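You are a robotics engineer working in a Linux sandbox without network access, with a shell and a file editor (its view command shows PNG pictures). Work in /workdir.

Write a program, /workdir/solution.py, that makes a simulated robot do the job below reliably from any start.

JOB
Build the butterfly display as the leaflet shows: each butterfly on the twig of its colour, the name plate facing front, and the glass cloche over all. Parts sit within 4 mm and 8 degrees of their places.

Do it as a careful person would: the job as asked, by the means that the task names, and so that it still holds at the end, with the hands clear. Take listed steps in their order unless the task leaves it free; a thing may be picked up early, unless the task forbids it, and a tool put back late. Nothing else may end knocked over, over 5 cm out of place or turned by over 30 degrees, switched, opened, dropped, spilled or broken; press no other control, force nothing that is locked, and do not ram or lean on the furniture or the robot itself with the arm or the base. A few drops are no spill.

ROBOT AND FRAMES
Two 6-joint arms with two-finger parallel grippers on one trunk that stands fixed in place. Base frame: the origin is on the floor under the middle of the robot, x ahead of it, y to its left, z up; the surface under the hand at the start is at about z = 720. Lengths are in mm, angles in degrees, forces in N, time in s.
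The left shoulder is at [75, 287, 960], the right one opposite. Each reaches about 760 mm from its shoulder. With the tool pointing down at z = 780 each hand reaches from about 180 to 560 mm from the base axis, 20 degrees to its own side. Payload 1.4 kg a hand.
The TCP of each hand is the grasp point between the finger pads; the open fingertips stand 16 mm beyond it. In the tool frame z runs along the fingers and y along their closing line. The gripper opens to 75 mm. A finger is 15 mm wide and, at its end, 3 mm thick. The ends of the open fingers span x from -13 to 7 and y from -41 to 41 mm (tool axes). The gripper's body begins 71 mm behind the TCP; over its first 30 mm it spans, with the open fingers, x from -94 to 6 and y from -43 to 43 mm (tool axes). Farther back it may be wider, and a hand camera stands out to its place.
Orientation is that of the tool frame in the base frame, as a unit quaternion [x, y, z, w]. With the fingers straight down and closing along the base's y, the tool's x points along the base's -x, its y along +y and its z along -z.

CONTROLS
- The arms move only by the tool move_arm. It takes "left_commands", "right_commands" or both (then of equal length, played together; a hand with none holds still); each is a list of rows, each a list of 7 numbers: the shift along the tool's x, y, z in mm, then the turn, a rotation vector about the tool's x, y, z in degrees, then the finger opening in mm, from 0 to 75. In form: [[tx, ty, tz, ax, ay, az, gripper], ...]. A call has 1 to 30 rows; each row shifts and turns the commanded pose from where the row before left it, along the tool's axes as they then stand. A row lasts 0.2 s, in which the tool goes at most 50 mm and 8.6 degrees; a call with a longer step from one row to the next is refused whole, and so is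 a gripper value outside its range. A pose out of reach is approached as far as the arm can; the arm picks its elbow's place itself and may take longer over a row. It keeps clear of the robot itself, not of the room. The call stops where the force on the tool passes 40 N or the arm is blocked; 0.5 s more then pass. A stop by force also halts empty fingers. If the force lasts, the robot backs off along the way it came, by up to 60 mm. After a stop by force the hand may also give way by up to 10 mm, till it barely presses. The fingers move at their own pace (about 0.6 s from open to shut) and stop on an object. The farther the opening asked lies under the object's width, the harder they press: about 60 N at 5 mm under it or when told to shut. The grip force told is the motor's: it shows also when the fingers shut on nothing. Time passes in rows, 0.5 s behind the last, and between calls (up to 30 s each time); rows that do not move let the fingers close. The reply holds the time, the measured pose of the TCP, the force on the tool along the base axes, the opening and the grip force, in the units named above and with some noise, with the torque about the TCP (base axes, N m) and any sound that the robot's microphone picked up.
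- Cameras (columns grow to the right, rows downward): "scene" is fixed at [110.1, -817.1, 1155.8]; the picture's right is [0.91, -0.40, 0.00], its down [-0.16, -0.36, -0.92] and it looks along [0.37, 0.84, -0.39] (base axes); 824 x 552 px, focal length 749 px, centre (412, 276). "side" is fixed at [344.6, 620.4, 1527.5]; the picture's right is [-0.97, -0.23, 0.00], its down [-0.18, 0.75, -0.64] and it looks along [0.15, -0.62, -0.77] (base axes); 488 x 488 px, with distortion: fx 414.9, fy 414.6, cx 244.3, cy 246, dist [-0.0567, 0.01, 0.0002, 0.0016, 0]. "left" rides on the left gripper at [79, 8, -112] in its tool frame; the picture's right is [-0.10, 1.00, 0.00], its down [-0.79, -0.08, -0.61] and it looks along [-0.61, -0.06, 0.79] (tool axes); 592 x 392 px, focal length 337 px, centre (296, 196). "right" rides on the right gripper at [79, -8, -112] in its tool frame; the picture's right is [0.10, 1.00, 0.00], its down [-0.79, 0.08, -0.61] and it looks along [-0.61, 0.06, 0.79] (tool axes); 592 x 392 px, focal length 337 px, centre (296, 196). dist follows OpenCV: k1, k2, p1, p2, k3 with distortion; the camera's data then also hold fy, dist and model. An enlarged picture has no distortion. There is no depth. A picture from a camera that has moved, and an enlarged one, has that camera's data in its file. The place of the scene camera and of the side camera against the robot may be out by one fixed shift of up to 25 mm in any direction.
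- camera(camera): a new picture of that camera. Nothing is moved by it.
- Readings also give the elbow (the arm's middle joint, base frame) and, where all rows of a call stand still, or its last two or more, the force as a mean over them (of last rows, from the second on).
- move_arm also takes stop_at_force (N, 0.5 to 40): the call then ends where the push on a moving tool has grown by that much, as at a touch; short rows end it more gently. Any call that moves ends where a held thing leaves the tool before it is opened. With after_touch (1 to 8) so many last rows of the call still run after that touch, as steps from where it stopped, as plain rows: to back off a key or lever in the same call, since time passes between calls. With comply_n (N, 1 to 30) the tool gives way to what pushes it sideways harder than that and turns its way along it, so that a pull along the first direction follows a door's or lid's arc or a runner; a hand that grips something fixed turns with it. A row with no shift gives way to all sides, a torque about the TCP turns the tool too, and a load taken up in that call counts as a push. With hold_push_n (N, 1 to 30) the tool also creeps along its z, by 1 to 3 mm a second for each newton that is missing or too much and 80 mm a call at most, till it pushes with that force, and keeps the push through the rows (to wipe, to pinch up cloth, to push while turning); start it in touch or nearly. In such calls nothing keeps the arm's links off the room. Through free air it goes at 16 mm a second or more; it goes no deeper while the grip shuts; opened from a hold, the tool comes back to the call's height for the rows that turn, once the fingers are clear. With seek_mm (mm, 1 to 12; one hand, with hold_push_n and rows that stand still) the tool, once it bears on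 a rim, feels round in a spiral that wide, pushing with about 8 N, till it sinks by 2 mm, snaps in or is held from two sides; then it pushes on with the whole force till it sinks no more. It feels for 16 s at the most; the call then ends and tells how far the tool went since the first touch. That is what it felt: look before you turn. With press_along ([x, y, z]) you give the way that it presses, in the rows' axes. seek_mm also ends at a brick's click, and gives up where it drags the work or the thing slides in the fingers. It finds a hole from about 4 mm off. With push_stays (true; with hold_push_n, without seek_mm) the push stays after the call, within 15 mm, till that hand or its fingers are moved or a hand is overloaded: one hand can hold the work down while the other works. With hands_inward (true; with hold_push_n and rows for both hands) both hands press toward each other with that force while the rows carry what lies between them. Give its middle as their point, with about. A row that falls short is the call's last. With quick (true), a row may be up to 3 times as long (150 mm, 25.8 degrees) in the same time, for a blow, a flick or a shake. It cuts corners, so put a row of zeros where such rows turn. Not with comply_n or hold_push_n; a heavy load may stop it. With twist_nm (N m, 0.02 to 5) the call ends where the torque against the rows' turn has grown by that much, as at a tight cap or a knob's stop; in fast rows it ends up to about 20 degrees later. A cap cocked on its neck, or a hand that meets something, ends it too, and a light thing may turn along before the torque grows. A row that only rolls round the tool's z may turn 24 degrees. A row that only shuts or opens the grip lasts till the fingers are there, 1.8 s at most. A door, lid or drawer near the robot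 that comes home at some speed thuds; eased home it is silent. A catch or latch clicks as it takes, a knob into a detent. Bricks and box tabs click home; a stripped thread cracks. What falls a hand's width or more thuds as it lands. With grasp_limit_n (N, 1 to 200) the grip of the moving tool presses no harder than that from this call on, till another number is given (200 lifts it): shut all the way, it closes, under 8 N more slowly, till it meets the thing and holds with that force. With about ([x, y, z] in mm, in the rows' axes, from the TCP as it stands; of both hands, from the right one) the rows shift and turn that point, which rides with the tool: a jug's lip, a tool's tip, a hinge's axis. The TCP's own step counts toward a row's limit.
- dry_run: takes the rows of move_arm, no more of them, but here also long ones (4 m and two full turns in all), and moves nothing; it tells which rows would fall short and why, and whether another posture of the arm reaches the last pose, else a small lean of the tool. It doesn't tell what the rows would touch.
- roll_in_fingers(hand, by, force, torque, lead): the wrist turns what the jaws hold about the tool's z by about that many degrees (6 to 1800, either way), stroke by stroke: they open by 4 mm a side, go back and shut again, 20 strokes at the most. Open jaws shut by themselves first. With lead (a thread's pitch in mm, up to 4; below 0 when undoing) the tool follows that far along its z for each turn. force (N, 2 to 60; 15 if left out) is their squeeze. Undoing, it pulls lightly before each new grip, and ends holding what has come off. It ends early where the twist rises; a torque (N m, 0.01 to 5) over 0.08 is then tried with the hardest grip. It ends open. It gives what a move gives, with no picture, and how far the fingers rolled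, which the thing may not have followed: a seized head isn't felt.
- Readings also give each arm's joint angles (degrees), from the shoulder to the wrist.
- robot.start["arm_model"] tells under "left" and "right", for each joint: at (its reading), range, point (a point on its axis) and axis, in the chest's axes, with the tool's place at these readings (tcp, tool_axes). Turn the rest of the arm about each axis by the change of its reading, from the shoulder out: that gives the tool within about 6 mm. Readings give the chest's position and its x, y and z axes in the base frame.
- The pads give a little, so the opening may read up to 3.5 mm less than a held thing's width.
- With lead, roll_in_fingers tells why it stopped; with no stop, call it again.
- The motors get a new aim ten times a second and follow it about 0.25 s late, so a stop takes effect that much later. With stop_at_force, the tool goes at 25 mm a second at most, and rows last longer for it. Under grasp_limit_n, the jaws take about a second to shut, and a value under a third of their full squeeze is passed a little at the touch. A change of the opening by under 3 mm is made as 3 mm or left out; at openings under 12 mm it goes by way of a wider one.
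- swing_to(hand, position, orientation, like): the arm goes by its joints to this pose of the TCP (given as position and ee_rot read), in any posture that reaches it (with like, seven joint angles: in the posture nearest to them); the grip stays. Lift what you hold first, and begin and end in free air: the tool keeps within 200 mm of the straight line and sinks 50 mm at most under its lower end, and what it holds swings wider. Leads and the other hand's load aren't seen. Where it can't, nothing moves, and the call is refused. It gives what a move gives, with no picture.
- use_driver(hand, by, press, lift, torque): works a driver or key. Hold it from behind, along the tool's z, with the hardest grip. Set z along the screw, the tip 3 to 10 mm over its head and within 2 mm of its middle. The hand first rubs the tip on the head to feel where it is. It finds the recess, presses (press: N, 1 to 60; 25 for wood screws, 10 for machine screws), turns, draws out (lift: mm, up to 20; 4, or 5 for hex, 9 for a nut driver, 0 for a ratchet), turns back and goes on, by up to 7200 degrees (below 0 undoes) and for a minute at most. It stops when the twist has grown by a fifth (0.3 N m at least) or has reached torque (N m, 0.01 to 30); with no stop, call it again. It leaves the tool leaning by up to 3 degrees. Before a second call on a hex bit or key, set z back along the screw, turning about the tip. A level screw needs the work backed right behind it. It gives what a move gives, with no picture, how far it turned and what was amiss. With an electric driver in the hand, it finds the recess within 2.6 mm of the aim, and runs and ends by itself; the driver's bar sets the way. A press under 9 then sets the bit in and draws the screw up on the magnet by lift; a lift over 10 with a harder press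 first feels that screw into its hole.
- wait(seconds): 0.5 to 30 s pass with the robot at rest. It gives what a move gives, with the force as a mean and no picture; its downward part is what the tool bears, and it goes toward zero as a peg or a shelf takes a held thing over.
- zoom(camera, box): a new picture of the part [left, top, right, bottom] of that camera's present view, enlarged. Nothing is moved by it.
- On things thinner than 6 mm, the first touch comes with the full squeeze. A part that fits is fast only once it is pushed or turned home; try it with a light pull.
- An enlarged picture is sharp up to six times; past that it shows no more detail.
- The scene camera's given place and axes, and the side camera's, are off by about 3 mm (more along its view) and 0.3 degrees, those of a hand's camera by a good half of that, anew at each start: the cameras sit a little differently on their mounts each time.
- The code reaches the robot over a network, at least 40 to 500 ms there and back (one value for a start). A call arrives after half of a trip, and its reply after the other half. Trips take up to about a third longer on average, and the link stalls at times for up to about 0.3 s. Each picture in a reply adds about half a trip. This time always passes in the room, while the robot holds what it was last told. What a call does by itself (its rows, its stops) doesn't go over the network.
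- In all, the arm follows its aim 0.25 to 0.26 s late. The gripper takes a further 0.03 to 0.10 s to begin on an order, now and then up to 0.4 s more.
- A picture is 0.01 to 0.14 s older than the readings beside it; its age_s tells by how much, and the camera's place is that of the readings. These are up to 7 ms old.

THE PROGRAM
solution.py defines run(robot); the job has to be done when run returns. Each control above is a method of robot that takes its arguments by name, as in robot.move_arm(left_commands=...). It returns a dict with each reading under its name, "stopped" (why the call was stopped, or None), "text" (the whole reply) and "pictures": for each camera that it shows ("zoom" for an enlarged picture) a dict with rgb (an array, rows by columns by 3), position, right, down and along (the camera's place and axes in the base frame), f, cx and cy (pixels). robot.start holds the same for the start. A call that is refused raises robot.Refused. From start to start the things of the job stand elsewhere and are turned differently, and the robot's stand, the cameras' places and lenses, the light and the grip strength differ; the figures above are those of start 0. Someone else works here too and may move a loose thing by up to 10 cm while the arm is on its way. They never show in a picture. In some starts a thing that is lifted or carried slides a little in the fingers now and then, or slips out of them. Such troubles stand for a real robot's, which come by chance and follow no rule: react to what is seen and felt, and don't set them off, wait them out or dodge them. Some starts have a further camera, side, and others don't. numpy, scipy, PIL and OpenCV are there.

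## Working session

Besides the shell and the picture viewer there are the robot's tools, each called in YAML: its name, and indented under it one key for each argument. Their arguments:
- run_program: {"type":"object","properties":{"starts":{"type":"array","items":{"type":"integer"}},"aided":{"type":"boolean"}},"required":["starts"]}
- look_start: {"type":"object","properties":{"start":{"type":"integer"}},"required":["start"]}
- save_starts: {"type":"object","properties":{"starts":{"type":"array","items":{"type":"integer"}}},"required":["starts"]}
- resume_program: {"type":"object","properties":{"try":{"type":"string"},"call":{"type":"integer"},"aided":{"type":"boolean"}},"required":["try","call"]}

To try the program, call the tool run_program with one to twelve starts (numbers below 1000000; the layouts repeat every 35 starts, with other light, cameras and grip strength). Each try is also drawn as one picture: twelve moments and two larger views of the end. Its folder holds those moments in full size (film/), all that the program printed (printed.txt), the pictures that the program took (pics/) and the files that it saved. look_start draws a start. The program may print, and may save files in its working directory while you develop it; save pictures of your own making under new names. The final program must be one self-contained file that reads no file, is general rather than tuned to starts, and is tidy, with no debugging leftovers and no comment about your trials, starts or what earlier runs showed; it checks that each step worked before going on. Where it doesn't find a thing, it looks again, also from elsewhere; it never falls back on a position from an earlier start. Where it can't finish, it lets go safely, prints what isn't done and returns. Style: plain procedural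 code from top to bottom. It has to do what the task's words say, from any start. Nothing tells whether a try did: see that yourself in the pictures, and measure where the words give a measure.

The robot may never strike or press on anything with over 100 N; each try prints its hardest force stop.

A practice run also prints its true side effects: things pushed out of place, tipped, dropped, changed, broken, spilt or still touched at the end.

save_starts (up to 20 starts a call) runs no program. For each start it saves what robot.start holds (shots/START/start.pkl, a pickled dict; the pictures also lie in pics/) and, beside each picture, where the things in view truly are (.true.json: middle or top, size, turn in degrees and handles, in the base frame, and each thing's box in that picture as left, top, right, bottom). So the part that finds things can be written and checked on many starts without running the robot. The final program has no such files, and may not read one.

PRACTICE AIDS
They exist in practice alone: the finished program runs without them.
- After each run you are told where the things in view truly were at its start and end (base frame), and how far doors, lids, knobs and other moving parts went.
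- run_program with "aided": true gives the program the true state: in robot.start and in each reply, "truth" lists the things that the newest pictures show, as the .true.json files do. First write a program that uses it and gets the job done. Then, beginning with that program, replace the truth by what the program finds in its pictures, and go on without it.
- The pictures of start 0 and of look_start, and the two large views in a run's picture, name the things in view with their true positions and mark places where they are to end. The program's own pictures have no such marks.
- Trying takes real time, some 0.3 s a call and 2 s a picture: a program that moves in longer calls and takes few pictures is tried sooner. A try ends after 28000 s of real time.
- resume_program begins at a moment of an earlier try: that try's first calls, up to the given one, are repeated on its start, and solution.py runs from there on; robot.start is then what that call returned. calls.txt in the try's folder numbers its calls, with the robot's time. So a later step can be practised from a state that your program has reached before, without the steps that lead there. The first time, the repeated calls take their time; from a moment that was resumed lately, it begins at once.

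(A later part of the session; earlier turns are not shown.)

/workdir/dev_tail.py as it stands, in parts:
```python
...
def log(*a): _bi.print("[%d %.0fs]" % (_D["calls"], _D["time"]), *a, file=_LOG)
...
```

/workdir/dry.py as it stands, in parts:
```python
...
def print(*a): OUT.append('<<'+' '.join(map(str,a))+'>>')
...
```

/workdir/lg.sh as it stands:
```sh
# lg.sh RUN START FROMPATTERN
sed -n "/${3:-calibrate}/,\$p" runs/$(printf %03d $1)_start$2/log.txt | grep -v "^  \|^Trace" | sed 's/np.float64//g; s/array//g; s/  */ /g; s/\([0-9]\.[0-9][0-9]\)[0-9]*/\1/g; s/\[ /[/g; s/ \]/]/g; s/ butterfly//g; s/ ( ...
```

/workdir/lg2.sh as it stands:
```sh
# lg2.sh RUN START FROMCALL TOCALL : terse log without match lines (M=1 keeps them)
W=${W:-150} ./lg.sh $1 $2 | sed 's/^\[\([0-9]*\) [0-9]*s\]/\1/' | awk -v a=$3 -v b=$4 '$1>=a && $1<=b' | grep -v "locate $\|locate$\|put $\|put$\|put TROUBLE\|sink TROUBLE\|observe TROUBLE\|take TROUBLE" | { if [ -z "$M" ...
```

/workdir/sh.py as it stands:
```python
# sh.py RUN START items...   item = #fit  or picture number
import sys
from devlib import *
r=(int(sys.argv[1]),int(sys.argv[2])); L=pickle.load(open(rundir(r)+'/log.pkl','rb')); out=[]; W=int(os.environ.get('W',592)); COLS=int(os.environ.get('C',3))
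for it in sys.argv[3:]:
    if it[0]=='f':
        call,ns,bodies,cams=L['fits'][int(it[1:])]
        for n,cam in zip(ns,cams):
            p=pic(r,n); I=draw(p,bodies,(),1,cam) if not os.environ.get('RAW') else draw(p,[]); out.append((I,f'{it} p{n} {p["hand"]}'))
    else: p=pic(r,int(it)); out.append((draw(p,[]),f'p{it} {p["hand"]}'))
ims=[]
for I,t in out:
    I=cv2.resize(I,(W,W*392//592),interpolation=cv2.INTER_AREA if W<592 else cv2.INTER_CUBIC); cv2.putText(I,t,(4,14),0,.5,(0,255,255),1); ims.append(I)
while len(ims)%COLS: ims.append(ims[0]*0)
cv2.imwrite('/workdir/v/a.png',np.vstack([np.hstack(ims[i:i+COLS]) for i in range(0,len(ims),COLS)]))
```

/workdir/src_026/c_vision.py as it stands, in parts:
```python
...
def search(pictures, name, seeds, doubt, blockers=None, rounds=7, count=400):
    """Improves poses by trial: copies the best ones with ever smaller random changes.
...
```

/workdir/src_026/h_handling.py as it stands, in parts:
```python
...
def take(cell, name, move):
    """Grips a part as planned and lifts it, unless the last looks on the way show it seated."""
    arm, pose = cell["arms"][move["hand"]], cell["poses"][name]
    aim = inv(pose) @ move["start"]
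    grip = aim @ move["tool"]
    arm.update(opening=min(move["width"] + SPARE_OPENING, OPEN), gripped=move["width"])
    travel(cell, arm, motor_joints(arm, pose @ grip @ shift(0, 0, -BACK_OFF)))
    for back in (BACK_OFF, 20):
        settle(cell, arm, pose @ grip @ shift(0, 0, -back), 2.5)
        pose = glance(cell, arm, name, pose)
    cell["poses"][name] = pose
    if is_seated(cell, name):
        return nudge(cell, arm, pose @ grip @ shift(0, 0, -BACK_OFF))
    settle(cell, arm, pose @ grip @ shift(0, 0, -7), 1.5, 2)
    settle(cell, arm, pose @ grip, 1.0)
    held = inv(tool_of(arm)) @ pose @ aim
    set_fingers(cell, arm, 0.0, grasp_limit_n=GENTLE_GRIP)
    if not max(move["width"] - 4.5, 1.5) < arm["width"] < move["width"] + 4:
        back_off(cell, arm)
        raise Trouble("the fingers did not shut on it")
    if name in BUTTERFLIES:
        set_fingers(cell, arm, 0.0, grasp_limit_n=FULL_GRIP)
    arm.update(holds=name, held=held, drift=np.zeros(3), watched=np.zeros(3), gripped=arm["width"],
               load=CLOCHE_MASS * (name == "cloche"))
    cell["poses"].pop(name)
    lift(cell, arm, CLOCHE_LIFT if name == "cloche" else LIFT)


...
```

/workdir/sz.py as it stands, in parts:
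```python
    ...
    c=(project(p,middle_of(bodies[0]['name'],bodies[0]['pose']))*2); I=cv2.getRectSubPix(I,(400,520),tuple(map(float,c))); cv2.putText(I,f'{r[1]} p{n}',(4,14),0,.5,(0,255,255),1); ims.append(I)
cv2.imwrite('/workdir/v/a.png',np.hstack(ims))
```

run_program:
  starts: [14,22,24,37,50,53]

```text
start 14: the program ran to its end; ended at 1275 s after 904 calls; force stops 0; side effects: none; picture: runs/026_start14/film.png
truly, at the start (base frame, mm): round cloche base middle [422.0, -100.0, 747.0], turned -90.0 degrees; lower branch middle [353.0, 90.0, 765.0], turned -90.0 degrees; blue butterfly middle [402.0, -360.0, 763.0], turned -90.0 degrees; orange butterfly middle [477.0, -390.0, 763.0], turned -90.0 degrees; white butterfly middle [327.0, -405.0, 763.0], turned -90.0 degrees; green butterfly middle [477.0, -240.0, 763.0], turned -90.0 degrees; upper branch middle [560.0, 96.0, 764.0], turned -104.0 degrees; yellow butterfly middle [327.0, -480.0, 763.0], turned -90.0 degrees; red butterfly middle [477.0, -315.0, 763.0], turned -90.0 degrees; pink butterfly middle [327.0, -330.0, 763.0], turned -90.0 degrees; teal butterfly middle [402.0, -435.0, 763.0], turned -90.0 degrees; purple butterfly middle [402.0, -285.0, 763.0], turned -90.0 degrees; snail shell middle [349.0, 180.0, 744.0], turned -177.0 degrees; toadstool middle [326.0, 427.0, 729.0], turned -167.0 degrees; fir cone middle [274.0, 125.0, 751.0], turned 148.0 degrees; butterfly name plate middle [282.0, -100.0, 748.0], turned -90.0 degrees
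truly, at the end (base frame, mm): round cloche base middle [422.0, -100.0, 747.0], turned -90.0 degrees; lower branch middle [442.0, -100.0, 784.0], turned -90.0 degrees; blue butterfly middle [426.0, -48.0, 816.0], turned -90.0 degrees; orange butterfly middle [425.0, -150.0, 816.0], turned -91.0 degrees; white butterfly middle [465.0, -73.0, 816.0], turned -91.0 degrees; green butterfly middle [465.0, -124.0, 816.0], turned -91.0 degrees; upper branch middle [423.0, -99.0, 837.0], turned -93.0 degrees; yellow butterfly middle [401.0, -67.0, 870.0], turned -96.0 degrees; red butterfly middle [396.0, -128.0, 870.0], turned -90.0 degrees; pink butterfly middle [449.0, -67.0, 870.0], turned -93.0 degrees; teal butterfly middle [444.0, -133.0, 870.0], turned -96.0 degrees; purple butterfly middle [424.0, -100.0, 889.0], turned -93.0 degrees; snail shell middle [388.0, -100.0, 773.0], turned 89.0 degrees; toadstool middle [388.0, -57.0, 778.0], turned -164.0 degrees; fir cone middle [388.0, -143.0, 779.0], turned 151.0 degrees; butterfly name plate middle [362.0, -100.0, 771.0], turned -90.0 degrees

start 22: the program ran to its end; ended at 1436 s after 977 calls; force stops 0; side effects: none; picture: runs/026_start22/film.png
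truly, at the start (base frame, mm): round cloche base middle [472.0, -100.0, 747.0], turned -90.0 degrees; lower branch middle [305.0, 126.0, 746.0], turned 30.0 degrees; blue butterfly middle [452.0, -360.0, 763.0], turned -90.0 degrees; orange butterfly middle [527.0, -390.0, 763.0], turned -90.0 degrees; white butterfly middle [377.0, -405.0, 763.0], turned -90.0 degrees; green butterfly middle [527.0, -240.0, 763.0], turned -90.0 degrees; upper branch middle [599.0, 89.0, 764.0], turned 46.0 degrees; yellow butterfly middle [377.0, -480.0, 763.0], turned -90.0 degrees; red butterfly middle [527.0, -315.0, 763.0], turned -90.0 degrees; pink butterfly middle [377.0, -330.0, 763.0], turned -90.0 degrees; teal butterfly middle [452.0, -435.0, 763.0], turned -90.0 degrees; purple butterfly middle [452.0, -285.0, 763.0], turned -90.0 degrees; snail shell middle [273.0, 204.0, 731.0], turned 93.0 degrees; toadstool middle [432.0, 142.0, 750.0], turned 84.0 degrees; fir cone middle [439.0, 368.0, 742.0], turned 131.0 degrees; butterfly name plate middle [332.0, -100.0, 748.0], turned -90.0 degrees
truly, at the end (base frame, mm): round cloche base middle [472.0, -100.0, 747.0], turned -90.0 degrees; lower branch middle [492.0, -100.0, 784.0], turned -90.0 degrees; blue butterfly middle [477.0, -49.0, 816.0], turned -86.0 degrees; orange butterfly middle [475.0, -151.0, 816.0], turned -90.0 degrees; white butterfly middle [517.0, -77.0, 816.0], turned -91.0 degrees; green butterfly middle [518.0, -126.0, 816.0], turned -87.0 degrees; upper branch middle [473.0, -100.0, 837.0], turned -91.0 degrees; yellow butterfly middle [449.0, -69.0, 870.0], turned -94.0 degrees; red butterfly middle [449.0, -129.0, 870.0], turned -91.0 degrees; pink butterfly middle [498.0, -68.0, 870.0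], turned -91.0 degrees; teal butterfly middle [496.0, -135.0, 870.0], turned -92.0 degrees; purple butterfly middle [475.0, -99.0, 889.0], turned -91.0 degrees; snail shell middle [439.0, -100.0, 773.0], turned 164.0 degrees; toadstool middle [438.0, -57.0, 778.0], turned -123.0 degrees; fir cone middle [437.0, -143.0, 779.0], turned 118.0 degrees; butterfly name plate middle [412.0, -100.0, 771.0], turned -90.0 degrees

start 24: the program ran to its end; ended at 1592 s after 1090 calls; force stops 0; side effects: none; picture: runs/026_start24/film.png
truly, at the start (base frame, mm): round cloche base middle [472.0, -100.0, 747.0], turned -90.0 degrees; lower branch middle [321.0, 47.0, 748.0], turned -175.0 degrees; blue butterfly middle [452.0, -360.0, 763.0], turned -90.0 degrees; orange butterfly middle [527.0, -390.0, 763.0], turned -90.0 degrees; white butterfly middle [377.0, -405.0, 763.0], turned -90.0 degrees; green butterfly middle [527.0, -240.0, 763.0], turned -90.0 degrees; upper branch middle [492.0, 71.0, 754.0], turned 121.0 degrees; yellow butterfly middle [377.0, -480.0, 763.0], turned -90.0 degrees; red butterfly middle [527.0, -315.0, 763.0], turned -90.0 degrees; pink butterfly middle [377.0, -330.0, 763.0], turned -90.0 degrees; teal butterfly middle [452.0, -435.0, 763.0], turned -90.0 degrees; purple butterfly middle [452.0, -285.0, 763.0], turned -90.0 degrees; snail shell middle [324.0, 229.0, 744.0], turned -122.0 degrees; toadstool middle [330.0, 338.0, 750.0], turned -148.0 degrees; fir cone middle [665.0, 131.0, 730.0], turned 90.0 degrees; butterfly name plate middle [332.0, -100.0, 748.0], turned -90.0 degrees
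truly, at the end (base frame, mm): round cloche base middle [472.0, -100.0, 747.0], turned -90.0 degrees; lower branch middle [492.0, -100.0, 784.0], turned -90.0 degrees; blue butterfly middle [475.0, -49.0, 816.0], turned -97.0 degrees; orange butterfly middle [474.0, -150.0, 816.0], turned -90.0 degrees; white butterfly middle [516.0, -73.0, 816.0], turned -91.0 degrees; green butterfly middle [515.0, -126.0, 816.0], turned -90.0 degrees; upper branch middle [473.0, -100.0, 837.0], turned -89.0 degrees; yellow butterfly middle [449.0, -72.0, 870.0], turned -90.0 degrees; red butterfly middle [450.0, -129.0, 870.0], turned -89.0 degrees; pink butterfly middle [498.0, -65.0, 870.0], turned -90.0 degrees; teal butterfly middle [496.0, -133.0, 870.0], turned -91.0 degrees; purple butterfly middle [476.0, -101.0, 889.0], turned -89.0 degrees; snail shell middle [438.0, -100.0, 773.0], turned -50.0 degrees; toadstool middle [438.0, -57.0, 778.0], turned 122.0 degrees; fir cone middle [439.0, -143.0, 779.0], turned -124.0 degrees; butterfly name plate middle [412.0, -100.0, 771.0], turned -90.0 degrees

start 37: the program ran to its end; ended at 1794 s after 1003 calls; force stops 0; side effects: none; picture: runs/026_start37/film.png
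truly, at the start (base frame, mm): round cloche base middle [512.0, -90.0, 747.0], turned -89.0 degrees; lower branch middle [439.0, 98.0, 765.0], turned -89.0 degrees; blue butterfly middle [499.0, -350.0, 763.0], turned -89.0 degrees; orange butterfly middle [575.0, -379.0, 763.0], turned -89.0 degrees; white butterfly middle [425.0, -397.0, 763.0], turned -89.0 degrees; green butterfly middle [571.0, -229.0, 763.0], turned -89.0 degrees; upper branch middle [633.0, 88.0, 764.0], turned -171.0 degrees; yellow butterfly middle [427.0, -472.0, 763.0], turned -89.0 degrees; red butterfly middle [573.0, -304.0, 763.0], turned -89.0 degrees; pink butterfly middle [423.0, -322.0, 763.0], turned -89.0 degrees; teal butterfly middle [501.0, -425.0, 763.0], turned -89.0 degrees; purple butterfly middle [497.0, -275.0, 763.0], turned -89.0 degrees; snail shell middle [436.0, 367.0, 735.0], turned 30.0 degrees; toadstool middle [436.0, 250.0, 738.0], turned -101.0 degrees; fir cone middle [380.0, 194.0, 751.0], turned 5.0 degrees; butterfly name plate middle [372.0, -94.0, 748.0], turned -89.0 degrees
truly, at the end (base frame, mm): round cloche base middle [512.0, -90.0, 747.0], turned -89.0 degrees; lower branch middle [532.0, -90.0, 784.0], turned -89.0 degrees; blue butterfly middle [514.0, -38.0, 816.0], turned -89.0 degrees; orange butterfly middle [517.0, -143.0, 816.0], turned -90.0 degrees; white butterfly middle [557.0, -65.0, 816.0], turned -90.0 degrees; green butterfly middle [557.0, -113.0, 816.0], turned -89.0 degrees; upper branch middle [513.0, -90.0, 837.0], turned -89.0 degrees; yellow butterfly middle [489.0, -61.0, 870.0], turned -90.0 degrees; red butterfly middle [490.0, -121.0, 870.0], turned -89.0 degrees; pink butterfly middle [538.0, -55.0, 870.0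], turned -88.0 degrees; teal butterfly middle [538.0, -123.0, 870.0], turned -88.0 degrees; purple butterfly middle [517.0, -91.0, 889.0], turned -89.0 degrees; snail shell middle [479.0, -91.0, 773.0], turned -45.0 degrees; toadstool middle [477.0, -48.0, 778.0], turned -45.0 degrees; fir cone middle [479.0, -134.0, 779.0], turned -98.0 degrees; butterfly name plate middle [452.0, -91.0, 771.0], turned -89.0 degrees

start 50: the program ran to its end; ended at 1413 s after 921 calls; force stops 0; side effects: none; picture: runs/026_start50/film.png
truly, at the start (base frame, mm): round cloche base middle [472.0, -100.0, 747.0], turned -90.0 degrees; lower branch middle [417.0, 105.0, 754.0], turned 94.0 degrees; blue butterfly middle [452.0, -360.0, 763.0], turned -90.0 degrees; orange butterfly middle [527.0, -390.0, 763.0], turned -90.0 degrees; white butterfly middle [377.0, -405.0, 763.0], turned -90.0 degrees; green butterfly middle [527.0, -240.0, 763.0], turned -90.0 degrees; upper branch middle [312.0, 103.0, 764.0], turned 95.0 degrees; yellow butterfly middle [377.0, -480.0, 763.0], turned -90.0 degrees; red butterfly middle [527.0, -315.0, 763.0], turned -90.0 degrees; pink butterfly middle [377.0, -330.0, 763.0], turned -90.0 degrees; teal butterfly middle [452.0, -435.0, 763.0], turned -90.0 degrees; purple butterfly middle [452.0, -285.0, 763.0], turned -90.0 degrees; snail shell middle [335.0, 209.0, 744.0], turned -10.0 degrees; toadstool middle [321.0, 289.0, 750.0], turned -163.0 degrees; fir cone middle [418.0, 231.0, 739.0], turned -75.0 degrees; butterfly name plate middle [332.0, -100.0, 748.0], turned -90.0 degrees
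truly, at the end (base frame, mm): round cloche base middle [472.0, -100.0, 747.0], turned -90.0 degrees; lower branch middle [492.0, -100.0, 784.0], turned -90.0 degrees; blue butterfly middle [476.0, -49.0, 816.0], turned -92.0 degrees; orange butterfly middle [478.0, -151.0, 816.0], turned -90.0 degrees; white butterfly middle [515.0, -75.0, 816.0], turned -90.0 degrees; green butterfly middle [515.0, -126.0, 816.0], turned -91.0 degrees; upper branch middle [474.0, -100.0, 837.0], turned -90.0 degrees; yellow butterfly middle [451.0, -71.0, 870.0], turned -92.0 degrees; red butterfly middle [450.0, -131.0, 870.0], turned -89.0 degrees; pink butterfly middle [499.0, -65.0, 870.0], turned -87.0 degrees; teal butterfly middle [499.0, -135.0, 870.0], turned -90.0 degrees; purple butterfly middle [476.0, -98.0, 889.0], turned -90.0 degrees; snail shell middle [438.0, -100.0, 773.0], turned -46.0 degrees; toadstool middle [438.0, -57.0, 778.0], turned -3.0 degrees; fir cone middle [438.0, -143.0, 779.0], turned 143.0 degrees; butterfly name plate middle [412.0, -100.0, 771.0], turned -90.0 degrees

start 53: the program ran to its end; ended at 1520 s after 1143 calls; force stops 0; side effects: none; picture: runs/026_start53/film.png
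truly, at the start (base frame, mm): round cloche base middle [563.0, -52.0, 747.0], turned -89.0 degrees; lower branch middle [564.0, 128.0, 759.0], turned -88.0 degrees; blue butterfly middle [547.0, -312.0, 763.0], turned -89.0 degrees; orange butterfly middle [622.0, -341.0, 763.0], turned -89.0 degrees; white butterfly middle [472.0, -358.0, 763.0], turned -89.0 degrees; green butterfly middle [620.0, -191.0, 763.0], turned -89.0 degrees; upper branch middle [397.0, 227.0, 764.0], turned -87.0 degrees; yellow butterfly middle [473.0, -433.0, 763.0], turned -89.0 degrees; red butterfly middle [621.0, -266.0, 763.0], turned -89.0 degrees; pink butterfly middle [471.0, -283.0, 763.0], turned -89.0 degrees; teal butterfly middle [548.0, -387.0, 763.0], turned -89.0 degrees; purple butterfly middle [546.0, -237.0, 763.0], turned -89.0 degrees; snail shell middle [486.0, 306.0, 744.0], turned 79.0 degrees; toadstool middle [572.0, 417.0, 741.0], turned -112.0 degrees; fir cone middle [528.0, 423.0, 742.0], turned -108.0 degrees; butterfly name plate middle [423.0, -54.0, 748.0], turned -89.0 degrees
truly, at the end (base frame, mm): round cloche base middle [563.0, -52.0, 747.0], turned -89.0 degrees; lower branch middle [584.0, -52.0, 784.0], turned -90.0 degrees; blue butterfly middle [566.0, 1.0, 816.0], turned -87.0 degrees; orange butterfly middle [567.0, -102.0, 816.0], turned -89.0 degrees; white butterfly middle [608.0, -25.0, 816.0], turned -90.0 degrees; green butterfly middle [607.0, -78.0, 816.0], turned -88.0 degrees; upper branch middle [565.0, -52.0, 837.0], turned -89.0 degrees; yellow butterfly middle [539.0, -24.0, 870.0], turned -92.0 degrees; red butterfly middle [541.0, -83.0, 870.0], turned -87.0 degrees; pink butterfly middle [590.0, -17.0, 870.0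], turned -89.0 degrees; teal butterfly middle [591.0, -85.0, 870.0], turned -88.0 degrees; purple butterfly middle [568.0, -53.0, 889.0], turned -89.0 degrees; snail shell middle [530.0, -53.0, 773.0], turned 107.0 degrees; toadstool middle [529.0, -10.0, 778.0], turned -148.0 degrees; fir cone middle [530.0, -96.0, 779.0], turned -106.0 degrees; butterfly name plate middle [504.0, -53.0, 771.0], turned -90.0 degrees
```

```bash
cd /workdir; for s in 14 22 24 37 50 53; do echo "== $s"; grep -hE "PRINT|ABORT| ! |STOP" runs/026_start$s/log.txt | cut -c1-170; done; ls runs/026_start14/film | head -20; python3 - <<'E'
import cv2,glob,numpy as np
ims=[]
for s in (14,22,24,37,50,53):
    I=cv2.imread(f'/workdir/runs/026_start{s}/film.png'); print(I.shape)
E
```

```text
== 14
[904 1275s] PRINT The display is complete.
[904 1275s] PRINT calls 904 robot time 1275 real 1637 cpu 154 rss 497
== 22
[135 237s] plan snail merit -27 left [-4  0 19] y-180 p80 STOP [-164.  105.  -25. -115.  -25. -116.] (5.7s)
[527 798s] PRINT orange butterfly: it does not go in; trying again
[707 1055s] PRINT yellow butterfly: it does not go in; trying again
[977 1436s] PRINT The display is complete.
[977 1436s] PRINT calls 977 robot time 1436 real 1811 cpu 159 rss 500
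== 24
[164 289s] PRINT fir cone: no grip reaches both the part and its seat
[174 301s] plan fir cone merit -71 left [ 2  0 18] y-10 p120 STOP [-146. -104.  -26.   79.   58.  -71.] (2.0s)
[236 404s] PRINT fir cone: it does not sit in the fingers as expected; trying again
[404 648s] PRINT name plate: it does not go in; trying again
[1090 1592s] PRINT The display is complete.
[1090 1592s] PRINT calls 1090 robot time 1592 real 2060 cpu 183 rss 503
== 37
[182 353s] plan toadstool merit -48 left [ 1  0 18] y0 p120 STOP [-147.  130.  -32.   65.   55.  -83.] (2.3s)
[197 383s] PRINT toadstool: there is no clear way to where it can be gripped anew; trying again
[197 383s] plan toadstool merit -22 left [ 0  1 18] y1 p120 STOP [-147.  130.  -32.   65.   55.  -83.] (1.4s)
[197 383s] PRINT toadstool: there is no clear way to where it can be gripped anew; trying again
[197 383s] plan toadstool merit -22 left [ 0  1 18] y1 p120 STOP [-147.  130.  -32.   65.   55.  -83.] (1.2s)
[197 383s] PRINT toadstool: there is no clear way to where it can be gripped anew; trying again
[197 383s] plan toadstool merit -22 left [ 0  1 18] y1 p120 STOP [-147.  130.  -32.   65.   55.  -83.] (1.3s)
[197 383s] PRINT toadstool: there is no clear way to where it can be gripped anew; trying again
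[197 383s] plan toadstool merit -22 left [ 0  1 18] y1 p120 STOP [-147.  130.  -32.   65.   55.  -83.] (1.1s)
[197 383s] PRINT toadstool: there is no clear way to where it can be gripped anew; trying again
[197 383s] plan toadstool merit -22 left [ 0  1 18] y1 p120 STOP [-147.  130.  -32.   65.   55.  -83.] (1.2s)
[197 383s] PRINT toadstool: there is no clear way to where it can be gripped anew; trying again
[197 383s] plan toadstool merit -22 left [ 0  1 18] y1 p120 STOP [-147.  130.  -32.   65.   55.  -83.] (1.9s)
[197 383s] PRINT toadstool: there is no clear way to where it can be gripped anew; trying again
[197 383s] plan toadstool merit -22 left [ 0  1 18] y1 p120 STOP [-147.  130.  -32.   65.   55.  -83.] (1.2s)
[892 1594s] PRINT cloche: the base is not seen where it was; trying again
[1003 1794s] PRINT The display is complete.
[1003 1794s] PRINT calls 1003 robot time 1794 real 2338 cpu 222 rss 479
== 50
[85 159s] plan fir cone merit -78 left [ 1  0 18] y10 p135 STOP [-159. -106.  -25.   48.   84.  -56.] (13.7s)
[95 189s] PRINT fir cone: there is no clear way to where it can be gripped anew; trying again
[95 189s] plan fir cone merit -78 left [ 2  0 18] y10 p135 STOP [-118.  132.  -26.   77.   64.  -77.] (3.1s)
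[122 238s] PRINT fir cone: the left hand met something
[132 253s] plan fir cone merit -21 right [ 3  0 22] y-180 p-80 STOP [  41. -413.  -26.  116.   21. -116.] (5.2s)
[714 1108s] PRINT purple butterfly: it does not go in; trying again
[921 1413s] PRINT The display is complete.
[921 1413s] PRINT calls 921 robot time 1413 real 1805 cpu 178 rss 490
== 53
[283 394s] plan lower branch merit -27 left [ 40 -25  41] y-45 p-30 STOP [-85. 190. -32.  -0.  -0. -90.] (1.6s)
[432 587s] PRINT white butterfly: there is no clear way for the right arm; trying again
[520 681s] plan orange butterfly merit -45 right [ 0  0 20] y101 p-5 STOP [ -95. -305.  -31.    0.    0.  180.] (2.6s)
[558 734s] PRINT orange butterfly: it does not go in; trying again
[560 736s] plan orange butterfly merit -53 right [ 1  4 12] y101 p-7 STOP [ -95. -305.  -31.   -0.   -0. -100.] (1.3s)
[613 819s] PRINT orange butterfly: it does not go in; trying again
[639 848s] PRINT orange butterfly: it does not go in; trying again
[859 1126s] PRINT purple butterfly: it does not go in; trying again
[887 1157s] PRINT purple butterfly: it does not go in; trying again
[925 1202s] PRINT teal butterfly: it is no longer where it was
[931 1213s] PRINT teal butterfly: it is no longer where it was
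[939 1228s] PRINT teal butterfly: it is no longer where it was
[945 1240s] PRINT teal butterfly: it is no longer where it was
[1143 1520s] PRINT The display is complete.
[1143 1520s] PRINT calls 1143 robot time 1520 real 2135 cpu 214 rss 491
00_0s.png
01_39s.png
02_83s.png
03_128s.png
04_218s.png
05_314s.png
06_434s.png
07_599s.png
08_825s.png
09_965s.png
10_1131s.png
11_1275s.png
(1000, 1280, 3)
(1000, 1280, 3)
(1000, 1280, 3)
(1000, 1280, 3)
(1000, 1280, 3)
(1000, 1280, 3)
```

```bash
cd /workdir && cat > ends.py <<'E'
# ends.py RUN starts... : the large end views of each try
import cv2,sys,numpy as np
r=int(sys.argv[1]); ims=[]
for s in sys.argv[2:]:
    I=cv2.imread(f'/workdir/runs/{r:03d}_start{s}/film.png')[520:]; I=cv2.resize(I,None,fx=.62,fy=.62,interpolation=cv2.INTER_AREA); cv2.putText(I,s,(4,40),0,.7,(0,255,255),2); ims.append(I)
if len(ims)%2: ims.append(ims[0]*0)
cv2.imwrite('/workdir/v/a.png',np.vstack([np.hstack(ims[i:i+2]) for i in range(0,len(ims),2)]))
E
python3 ends.py 26 14 22 24 37 50 53
```

```text
(no output)
```

View /workdir/v/a.png

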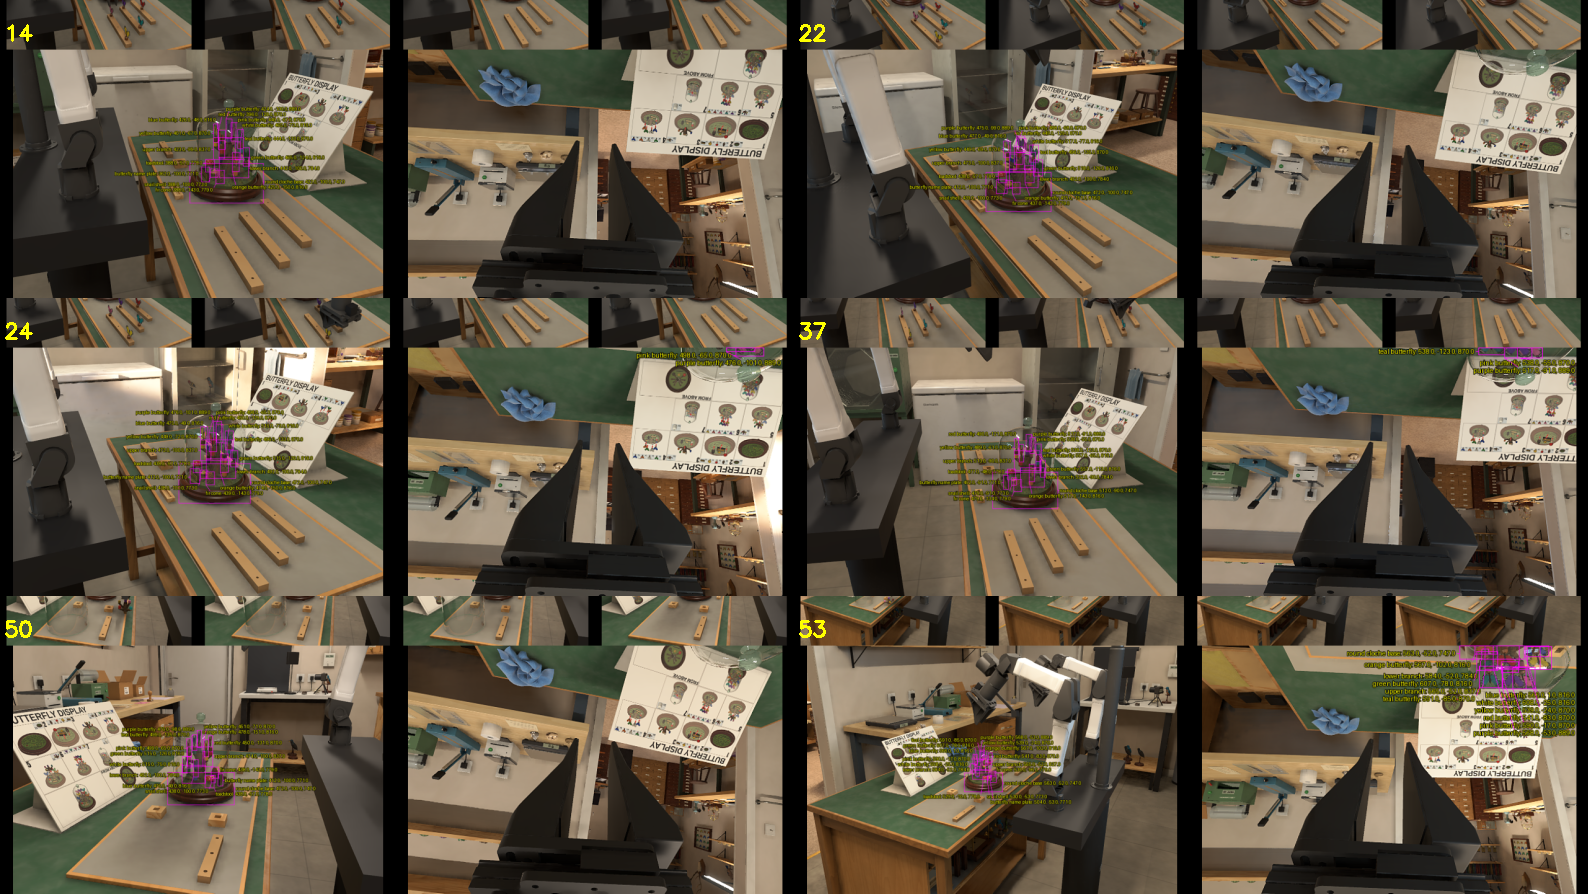

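```bash
cd /workdir && ls runs/026_start14 | grep -v "^p[0-9]\|^cp"; for s in 14 24; do echo == $s; grep -E "is_seated .*(butterfly|branch|cloche) True|plan .*butterfly|review" runs/026_start$s/log.txt | sed 's/ butterfly//; s/  */ /g; s/([0-9.]*s)//; s/is_seated//; s/ True//' | cut -c1-100; done
```

```text
calls.txt
film
film.png
log.pkl
log.txt
pics
printed.txt
solution.py
== 14
[298 464s] review 
[344 524s]  lower branch [-0.8 0.7 -0.3 0.3 0.3 0.6] 
[348 530s] plan blue merit 0 right [ 0 0 18] y90 p0 
[382 568s]  blue [-0.4 -0.5 -0. -0.7 0.5 -0.6] 
[386 577s] plan white merit -2 right [ 0 0 18] y-79 p0 
[425 620s]  white [ 0.2 -0. 0.5 -0.6 -2.1 0.3] 
[429 627s] plan green merit -1 right [ 0 0 18] y90 p0 
[462 664s]  green [ 0.1 0.3 0.5 -0.7 2.4 0.3] 
[466 671s] plan orange merit -0 right [ 0 0 18] y90 p0 
[504 715s]  orange [-0.1 0.4 -0.1 0.5 -0.2 -0.1] 
[514 734s]  blue [ 0.4 -0.5 0.3 0.1 -3.7 -1. ] 
[514 734s]  white [ 1. 0.4 0.3 0.2 -1.4 0.1] 
[514 734s]  green [ 0.5 0.4 0.2 -0.2 2.3 1.1] 
[514 734s]  orange [ 0.1 0.1 -0. 0.1 -0.3 0.1] 
[514 734s] review 
[562 801s]  upper branch [ 0.9 0.2 0.1 -0.3 1.3 0. ] 
[567 812s] plan pink merit -2 right [ 0 0 19] y90 p5 
[609 871s]  pink [-0.6 0.3 0. 1.8 -1.7 0.7] 
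[613 880s] plan yellow merit -2 right [ 0 0 18] y79 p0 
[657 931s]  yellow [ 0.5 0.2 0.5 0.1 0.1 -3.5] 
[661 938s] plan purple merit -5 right [ 0 -1 20] y-90 p-20 
[700 985s]  purple [ 1.2 -0.1 0.2 -0.3 -0. 0.2] 
[704 992s] plan teal merit -2 right [ 0 0 18] y-79 p0 
[742 1033s]  teal [ 0.2 0.2 -0.6 0.6 3.2 -2.7] 
[747 1045s] plan red merit -2 right [ 0 -1 20] y-90 p-15 
[786 1094s]  red [-0.1 0.3 0. 1. -3.1 2.9] 
[796 1113s]  blue [ 0.8 0.2 0.4 -0.3 -0.3 -0. ] 
[796 1113s]  white [-0.1 -0.4 -0.1 -2.8 -1.3 -0.2] 
[796 1113s]  green [-0.8 1. 0.6 -2.3 0.3 -0.8] 
[796 1113s]  orange [ 1.9 -0.6 0.6 -3.9 -0.4 -0.6] 
[796 1113s]  pink [ 0.4 0.3 0.3 0.8 -0. -0.1] 
[796 1113s]  yellow [ 0.2 -0. 0.6 -2.8 -0.4 -3. ] 
[796 1113s]  purple [ 0.5 0.5 0.1 3.4 -2.8 -0.8] 
[796 1113s]  teal [-0. -0.5 -0.3 -1.7 -2.2 -3.9] 
[796 1113s]  red [ 0.1 0.2 0.1 0.9 -3.6 2.4] 
[796 1113s] review 
[902 1269s]  cloche [ 0.9 -0.4 1.3 -0. 0. -0. ] 
== 24
[444 694s] review 
[490 763s]  lower branch [-1. 0.7 -0.3 0.1 0.4 0.1] 
[494 769s] plan blue merit -2 right [ 0 0 18] y-79 p0 
[527 809s]  blue [ 0. -0.7 -0. -0.8 2.7 -3.1] 
[531 816s] plan white merit -3 right [ 0 -1 20] y-90 p-15 
[568 861s]  white [-0.3 -0.9 0.2 -1. -0.3 0.9] 
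[572 869s] plan green merit -1 right [ 0 0 18] y-90 p0 
[607 912s]  green [ 0. -0.5 0.5 -1.5 2.7 0.8] 
[611 920s] plan orange merit -1 right [ 0 0 18] y90 p0 
[650 970s]  orange [ 0.1 0.4 -0.2 0.8 0.1 0.3] 
[660 989s]  blue [ 0.6 -0.4 0.2 0.2 2.7 -2.3] 
[660 989s]  white [-0.3 -0.4 0.2 -3.1 -1.5 1.4] 
[660 989s]  green [ 0.1 -0.1 0.5 -1.1 2.6 0.2] 
[660 989s]  orange [-0.2 0.3 0.2 0.3 -0. 0. ] 
[660 989s] review 
[708 1060s]  upper branch [ 0.3 0.6 0.1 -1.2 0.7 0.3] 
[713 1070s] plan pink merit -4 right [ 0 -1 20] y90 p20 
[748 1116s]  pink [ 0.1 0.1 0.4 -2.6 2.6 -0.3] 
[752 1124s] plan yellow merit -2 right [ 0 0 18] y-79 p0 
[785 1166s]  yellow [ 0.5 -1.1 -0.3 1.6 0.3 -0.7] 
[789 1175s] plan purple merit -3 right [ 0 0 18] y-79 p0 
[839 1235s] plan purple merit -2 right [ 0 -1 20] y-90 p-15 
[873 1275s]  purple [ 1.1 -0.9 0.9 1.8 0.6 -0.6] 
[877 1283s] plan teal merit -2 right [ 0 0 19] y-90 p-5 
[917 1326s]  teal [ 0.2 0.5 -0.2 0.9 4.1 -2.3] 
[922 1338s] plan red merit -1 right [ 0 0 20] y-90 p-10 
[956 1384s]  red [ 0.5 -0.1 -0.5 0.1 0.5 -1. ] 
[966 1404s]  blue [ 0.7 0. 0.8 3.2 -0.8 -7.2] 
[966 1404s]  white [-0.1 0.2 0.3 -3.2 -0.8 -0.6] 
[966 1404s]  green [-0.2 0.1 0.4 1. -2.5 0.9] 
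[966 1404s]  orange [-0.2 0.1 1.2 -3.8 -0.5 -0.2] 
[966 1404s]  pink [-0.5 0.4 0.4 0.8 3.7 0.7] 
[966 1404s]  yellow [-0.3 0.4 0.3 3.3 2.3 -1.3] 
[966 1404s]  purple [ 0.7 0.5 0.1 3.7 -1.4 -0.2] 
[966 1404s]  teal [-0.2 0.2 0.2 -0.6 -3.4 -3. ] 
[966 1404s]  red [ 0.2 0.7 0.1 0.3 0.1 -0.9] 
[966 1404s] review 
[1088 1586s]  cloche [ 0.5 -0.9 0.4 0. 0. 0. ] 
```

```bash
cd /workdir && cat > yawh.py <<'E'
import re,sys
for a in sys.argv[1:]:
    r,s=a.split('/'); out=[]; last=''
    for l in open(f'runs/{int(r):03d}_start{s}/log.txt'):
        if '=====' in l and 'butterfly' in l: out.append('\n  '+l.split()[3][:4])
        m=re.search(r'registered .* (upper|lower) branch s\S+ tilt (\S+) yaw (\S+)',l)
        if m and out: out.append('%.0f'%float(m[3])+('t%.0f'%float(m[2]) if float(m[2])>2 else ''))
        m=re.search(r'\] sink \[(.*?)\]',l)
        if m and out: out.append('S('+','.join(m[1].split()[:2])+')')
        if 'review' in l: out.append('R')
    print(a,' '.join(out).replace('\n  ',' | '))
E
python3 yawh.py 26/14 26/22 26/24 26/37 26/50 26/53
```

```text
26/14 R S(0.1,-0.2)  | blue 0 0 -0 0t2 S(-0.1,-0.) 1  | whit 1 1 0 0 S(0.1,0.6) 0  | gree 0 0 1 -1 S(-0.9,-0.2) -1  | oran -1 -1 -0 -0 S(0.1,-0.7) -1 -1 -1 -1 -1 R -1 -1 -1 -1 S(0.4,-0.) -1  | pink -0 -0 -0 -1t6 S(0.8,0.2) -1  | yell -1 -1 -1 -0 -1 S(1.,-0.1) -2  | purp -1 -1 -1 -1t2 S(-0.3,1.7) -1  | teal -1 -1 -1 -1 0 S(0.7,-0.3) 0  | red 0 0 -1 -3 S(1.3,-1.) -3 -0 -0 -0 -0 -3 -3 -3 -3 -3 R S(-0.,1.3)
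26/22 R S(-0.5,0.1)  | blue 0 0 0 0 0 S(0.5,-0.1) -0  | whit 0 -0 -0 -0 S(-0.5,0.1) -0  | gree -0 -0 -0 -0 -0 S(-0.3,0.2) -0  | oran -0 -0 -0 -0 -0 -0t7 -1 -1 -1 0 S(0.7,-0.4) 0 0 0 0 0 R 0 0 0 0 0 0 0 S(-0.5,0.6) -0  | pink 0 0 1 -1 S(0.5,0.6) -1  | yell -1 -1 0t3 -0 -0 0 1 S(-0.4,1.) 1  | purp 0 0 1 1 S(0.8,1.3) 0  | teal 0 0 0 0 1 S(-0.3,0.7) 1  | red 1 1 -0 -1 S(0.9,0.2) -1 0 0 0 0 -1 -1 -1 -1 -1 R S(0.6,0.7)
26/24 R S(-0.2,0.7)  | blue -0 0 0 -0 S(-0.5,-0.1) -0  | whit 0 0 0 0 0 S(-0.6,-0.3) 0  | gree 0 0 -0 -1 S(0.2,-0.) -1  | oran -0 -0 -0 -0 S(0.,-0.4) -0 -0 -0 -0 -0 R -1 -1 -1 -1 -1 S(-0.1,0.3) -1  | pink -0 -0 -0 -0 S(0.3,0.3) -0  | yell -0 -0 0 -1 S(-0.5,0.1) -0  | purp -0 -0 -0 -0 -0 -0 S(0.7,0.6) -0  | purp -0 -0 -0 -0 -0 S(1.,0.8) -0  | teal -0 -0 -0 -0 -0 -1 2 S(0.4,0.5) 1  | red 2 2 2 1 S(-0.1,0.6) 1 -0 -0 -0 -0 1 1 1 1 1 R S(-0.1,0.)
26/37 R S(0.2,-0.1)  | blue 0 0 0 1 1 S(0.5,0.1) 1  | whit 1 1 1 1 S(0.5,-0.1) 1  | gree 1 1 1 1 S(-0.5,-0.) 1  | oran 1 1 0 -1 S(0.2,0.1) -1 -1 -1 -1 -1 R -1 -1 -1 -1t2 S(-1.9,0.3) -1  | pink -1 -1 -1 -0 -0 S(-0.4,-0.2) -0  | yell -0 -0 -2 -0t3 S(0.1,0.3) -0  | purp -0 -0 -0 -0 -0 S(0.3,0.7) -1  | teal -1 -0 -1 -0 S(0.1,0.4) -0  | red -0 -0 -0 0 S(-0.,-0.3) 0 -1 -1 -1 -1 -0 -0 -0 -0 -0 R  | whit -1 S(0.3,0.3)
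26/50 R S(0.3,0.1)  | blue -0 -0 -1 0t2 S(-0.6,-0.2) 0  | whit 0 0 0 0t2 S(-0.4,-1.3) 0  | gree -0 -0 0 0t3 S(-0.3,0.4) 0  | oran 0 1 1 0 0 0 S(-0.4,-0.1) 0 -0 -0 -0 -0 R -0 -0 -0 -0 S(-0.2,0.2) -0  | pink -0 -0 0 -1 S(0.7,0.2) -1  | yell -1 -1 1 -0 S(0.1,-0.6) 0  | purp 0 0 0 0 0 0 0 S(0.9,-0.2) 0  | teal -0 -0 0 0 S(0.4,0.) 0  | red 0 0 0 0 S(-0.2,0.2) 0 -0 0 -0 -0 -0 -0 -0 -0 -0 R S(0.5,0.4)
26/53 R S(-0.7,0.6) S(0.1,0.5)  | blue 1 1 1 1t3 S(0.4,-1.) 1  | whit 1 1 1 1 S(-0.,-0.3) 1  | gree 1 1 1 1 -0 1 S(0.4,-0.3) 1  | oran S(-0.2,0.4)  | oran 1 1 2t2 -0 -0 -0 0t5 -0 -0 -0 -1 -0 S(0.5,-0.2) -0 -0 -0 -0 -0 R -1 -0 -0 -1 S(0.5,-0.2) -1  | pink -1 -1 -0 -0 S(0.9,-0.1) -0  | yell -0 -0 -0 1 1 S(0.9,-0.3) 1  | purp 1 1 1 1 1 1 0 0 1 1 1 1 S(0.2,0.4) 0  | teal  | teal  | teal  | teal  | red 0 1 1 1 S(-0.5,0.2) 1  | teal 1 1 0 1 S(-0.4,-0.1) 0 -0 -0 -0 -0 0 0 0 0 0 R  | whit -2 S(-1.,0.2)
```

```bash
cd /workdir && W=170 ./lg2.sh 26 24 75 240 | grep -v "guesses .* \[.*tilt\| #[0-9]* base" | cut -c1-130;  echo; W=170 ./lg2.sh 26 50 76 160 | grep -v " #[0-9]* base" | cut -c1-130; echo; M=1 W=170 ./lg2.sh 26 53 915 960 | cut -c1-150
```

```text
75 ===== fir cone
81 guesses fir cone [] None
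87 guesses fir cone [] None
135 guesses fir cone [] None
160 is_seated fir cone False [205.8 274.3 -28.1 4. 89.4 4.6]
164 plan None
164 PRINT fir cone: no grip reaches both the part and its seat
164 ===== fir cone
170 is_seated fir cone False [205.3 274.5 -27.6 6.1 89.4 6.8]
174 plan fir cone merit -71 left [2 0 18] y-10 p120 STOP [-146. -104. -26. 79. 58. -71.]
180 is_seated fir cone False [205.5 273.8 -27.1 6.3 89.4 6.6]
186 take width 19.4
192 ===== fir cone
199 is_seated fir cone False [-115.5 -66.4 -17. 79.1 57.2 -70.2]
199 plan fir cone merit -5 right [3 0 22] y-10 p60
205 is_seated fir cone False [-115.5 -67.3 -17.1 79.1 57.1 -70.2]
212 take width 19.7
217 fit_held #16 s0.49 d[1.3 0.5 0.3 -2.3 0.2 0.7]
217 off [0.8 2.2 21.8 -2.4 0.8 0.8]
220 fit_held #18 s0.57 d[-0.3 0.4 0.2 2.5 4.6 0.2]
220 off [-0.2 0.5 14. 2.6 4.5 0.2]
224 fit_held #20 s0.38 d[0.7 -0.4 0.2 -1. -1.3 0.4]
224 off [-0.5 -0.4 12.8 -1. -1.4 0.3]
228 fit_held #22 s0.45 d[0.1 0. 0.3 0.1 -0.6 2.]
228 off [0.1 0.5 12.5 0.1 -0.9 2.3]
233 fit_held #24 s0.39 d[-1. 0.4 0.9 1.3 11.3 -16.3]
233 off [-1.6 -0.9 4.8 1.1 11.2 -16.]
236 fit_held #26 s0.26 d[0.7 2.6 -1. 5.2 -0.8 -0.]
236 PRINT fir cone: it does not sit in the fingers as expected; trying again
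238 plan fir cone merit -0 right [1 -1 21] y-14 p63

81 is_seated fir cone False [-41.5 369.6 -18.6 -16.5 90.2 5.6]
85 plan fir cone merit -78 left [1 0 18] y10 p135 STOP [-159. -106. -25. 48. 84. -56.]
89 is_seated fir cone False [-40.9 369.2 -17.4 -16.6 89.9 5.8]
94 take width 19.2
95 PRINT fir cone: there is no clear way to where it can be gripped anew; trying again
95 plan fir cone merit -78 left [2 0 18] y10 p135 STOP [-118. 132. -26. 77. 64. -77.]
102 ===== fir cone
108 is_seated fir cone False [-83.5 175.5 -17.8 74.5 65.1 -75.9]
112 plan fir cone merit -26 left [3 0 22] y10 p60
117 is_seated fir cone False [-84.1 175.2 -18. 74. 65.2 -75.7]
122 PRINT fir cone: the left hand met something
122 ===== fir cone
128 is_seated fir cone False [-84.3 175.6 -17.1 75.6 64.9 -73.3]
132 plan fir cone merit -21 right [3 0 22] y-180 p-80 STOP [41. -413. -26. 116. 21. -116.]
136 is_seated fir cone False [-84. 175.7 -17.1 75.5 64.8 -73.5]
142 take width 19.4
148 ===== fir cone
154 is_seated fir cone False [72.7 -369. -16.9 115.8 21.2 -117.4]
154 plan fir cone merit -5 right [2 0 21] y-180 p-40
158 is_seated fir cone False [72.3 -367.9 -16.7 115.8 21.5 -117.2]

919 registered #275 [918, 919] upper branch s0.76 tilt 0.7 yaw 0.3 [0.2 -1.6 0.7] [-0.8 0.4 -0.2]
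919 match #276 [918, 919] purple [3.5 -0.2 95.1 0.3 0.2 -0.3] d[-0.4 0.6 0.2 -0.4 0. -0.9] r0.71 s0.82
919 is_seated purple True [-0.4 0.6 0.2 -0.4 -0. -0.6]
919 ===== teal
923 match #277 [921, 923] teal [-19.3 -335.8 -32.8 -0.3 0.7 0.7] d[-0.5 -0.3 0.5 -0.4 0.9 -0.2] r0.81 s0.73
923 is_seated teal False [-45.8 -302.4 -104.6 -0.9 0.5 0.4]
923 plan teal merit -22 right [0 -1 20] y-101 p-20
925 match #278 [925] teal [-20. -333.9 -32.5 -0.5 0.3 0.7] d[-0.7 1.9 0.3 -0.2 -0.5 0.] r0.21 s0.20
925 PRINT teal: it is no longer where it was
925 ===== teal
929 match #279 [927, 929] teal [-19.6 -335.4 -32.6 -0.6 0.7 0.2] d[-0.3 0.4 0.3 -0.3 -0.1 -0.5] r0.80 s0.72
929 is_seated teal False [-46.1 -302. -104.4 -1.2 0.4 -0.1]
929 plan teal merit -21 right [0 -1 20] y-101 p-20
931 match #280 [931] teal [-20.5 -334. -32.1 -0.8 0.2 0.3] d[-0.9 1.4 0.5 -0.2 -0.4 0.1] r0.22 s0.19
931 PRINT teal: it is no longer where it was
931 ===== teal
935 match #281 [933, 935] teal [-19.6 -335.8 -32.6 -0.5 0.7 0.2] d[0. -0.4 0. 0.1 0. -0.] r0.81 s0.72
935 is_seated teal False [-46.1 -302.3 -104.3 -1.1 0.5 -0.1]
935 plan teal merit -21 right [0 -1 20] y-101 p-20
939 match #282 [939] teal [-20.4 -333.9 -32.4 -0.7 -0. 0.3] d[-0.8 1.9 0.2 -0.2 -0.7 0.1] r0.23 s0.23
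939 PRINT teal: it is no longer where it was
939 ===== teal
943 match #283 [941, 943] teal [-19.6 -335.7 -33.1 -0.5 0.9 0.2] d[-0. 0.1 -0.5 0. 0.2 -0.] r0.80 s0.72
943 is_seated teal False [-46.1 -302.3 -104.8 -1.1 0.6 -0.2]
943 plan teal merit -22 right [0 -1 20] y-101 p-20
945 match #284 [945] teal [-20.6 -333.9 -32.4 -0.7 0.3 0.2] d[-1. 1.8 0.7 -0.2 -0.5 0.1] r0.21 s0.19
945 PRINT teal: it is no longer where it was
945 ===== red
949 match #285 [947, 949] red [55.5 -216.7 -31.2 -4.6 -1.9 -0.7] d[-0.8 -2.3 2.9 -5.3 -1.8 -0.9] r0.75 s0.66
949 is_seated red False [77.6 -187.9 -103.9 -5.2 -2.1 -1.1]
949 plan red merit -19 right [0 -1 20] y79 p40
951 match #286 [951] red [55.4 -215.5 -32.1 -4.5 -1.7 -0.7] d[-0.1 1.2 -0.9 0. 0.2 0.1] r0.74 s0.74
953 match #287 [953] red [55.5 -213.6 -32.8 -4.4 -1.5 -1.1] d[0. 1.9 -0.7 0.1 0.2 -0.5] r0.73 s0.71
953 is_seated red False [77.6 -184.8 -105.5 -5. -1.7 -1.4]
```

```bash
cd /workdir && export OMP_NUM_THREADS=1; W=400 C=4 python3 sh.py 26 53 f278 f284; cp v/a.png v/b.png; W=400 C=4 python3 sh.py 26 24 f16 f20 f24 f26; cp v/a.png v/c.png; grep -n "match" runs/026_start50/log.txt | sed -n 5,12p | cut -c1-140; W=400 C=4 python3 sh.py 26 50 115 117 124 128; python3 - <<'E'
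import cv2,numpy as np
cv2.imwrite('v/a.png',np.vstack([cv2.imread(f'v/{x}.png') for x in 'bca']))
E
```

```text
26:[89 176s] match #4 [89] fir cone [-76.2 325.9 -25.7 -16.6  89.9   5.8] d[-1.3  0.2  0.7  0.  -0.1  0.1] r0.88 s0.86 (0.1s)
34:[108 217s] match #5 [104, 106, 108] fir cone [-117.5  132.5  -26.5   74.5   65.1  -75.9] d[ 0.   1.3 -0.7 -0.5  0.6  2.1] r0.94 s0.95 (0.
37:[112 222s] match #6 [110, 112] cloche [ 58.7 351.6 -37.2  -0.    0.1   0. ] d[ 2.2  0.3 -0.8 -0.   0.1  0. ] r0.46 s0.69 (0.2s)
39:[114 228s] match #7 [114] fir cone [-118.1  132.   -27.5   74.2   65.2  -75.9] d[-0.6 -0.6 -1.  -0.1  0.1  0.2] r0.92 s0.90 (0.1s)
40:[117 231s] match #8 [117] fir cone [-117.9  132.2  -28.    74.    65.2  -75.7] d[ 0.2  0.3 -1.3 -0.1 -0.   0.2] r0.91 s0.90 (0.1s)
45:[128 246s] match #9 [124, 126, 128] fir cone [-118.3  132.6  -25.8   75.6   64.9  -73.3] d[-0.2  0.4  0.9  1.2 -2.1  0.5] r0.94 s0.95 (0.
48:[132 253s] match #10 [130, 132] cloche [ 59.1 350.6 -37.9   0.1   0.2  -0. ] d[ 1.8 -0.8 -0.2  0.1  0.2 -0. ] r0.44 s0.63 (0.1s)
50:[134 262s] match #11 [134] fir cone [-118.3  133.5  -26.6   75.6   64.9  -73.4] d[ 0.   0.9 -0.7 -0.   0.1 -0.1] r0.90 s0.89 (0.1s)Traceback (most recent call last):
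  File "/workdir/sh.py", line 10, in <module>
    else: p=pic(r,int(it)); out.append((draw(p,[]),f'p{it} {p["hand"]}'))
            ~~~^^^^^^^^^^^
  File "/workdir/devlib.py", line 32, in pic
    m=meta(r,n); rgb=cv2.imread(f'{rundir(r)}/p{n:04d}.png')[:,:,::-1]
  File "/workdir/devlib.py", line 28, in meta
    m=pickle.load(open(f'{rundir(r)}/p{n:04d}.pkl','rb'))
                  ~~~~^^^^^^^^^^^^^^^^^^^^^^^^^^^^^^^^^^
FileNotFoundError: [Errno 2] No such file or directory: '/workdir/runs/026_start50/p0115.pkl'
```

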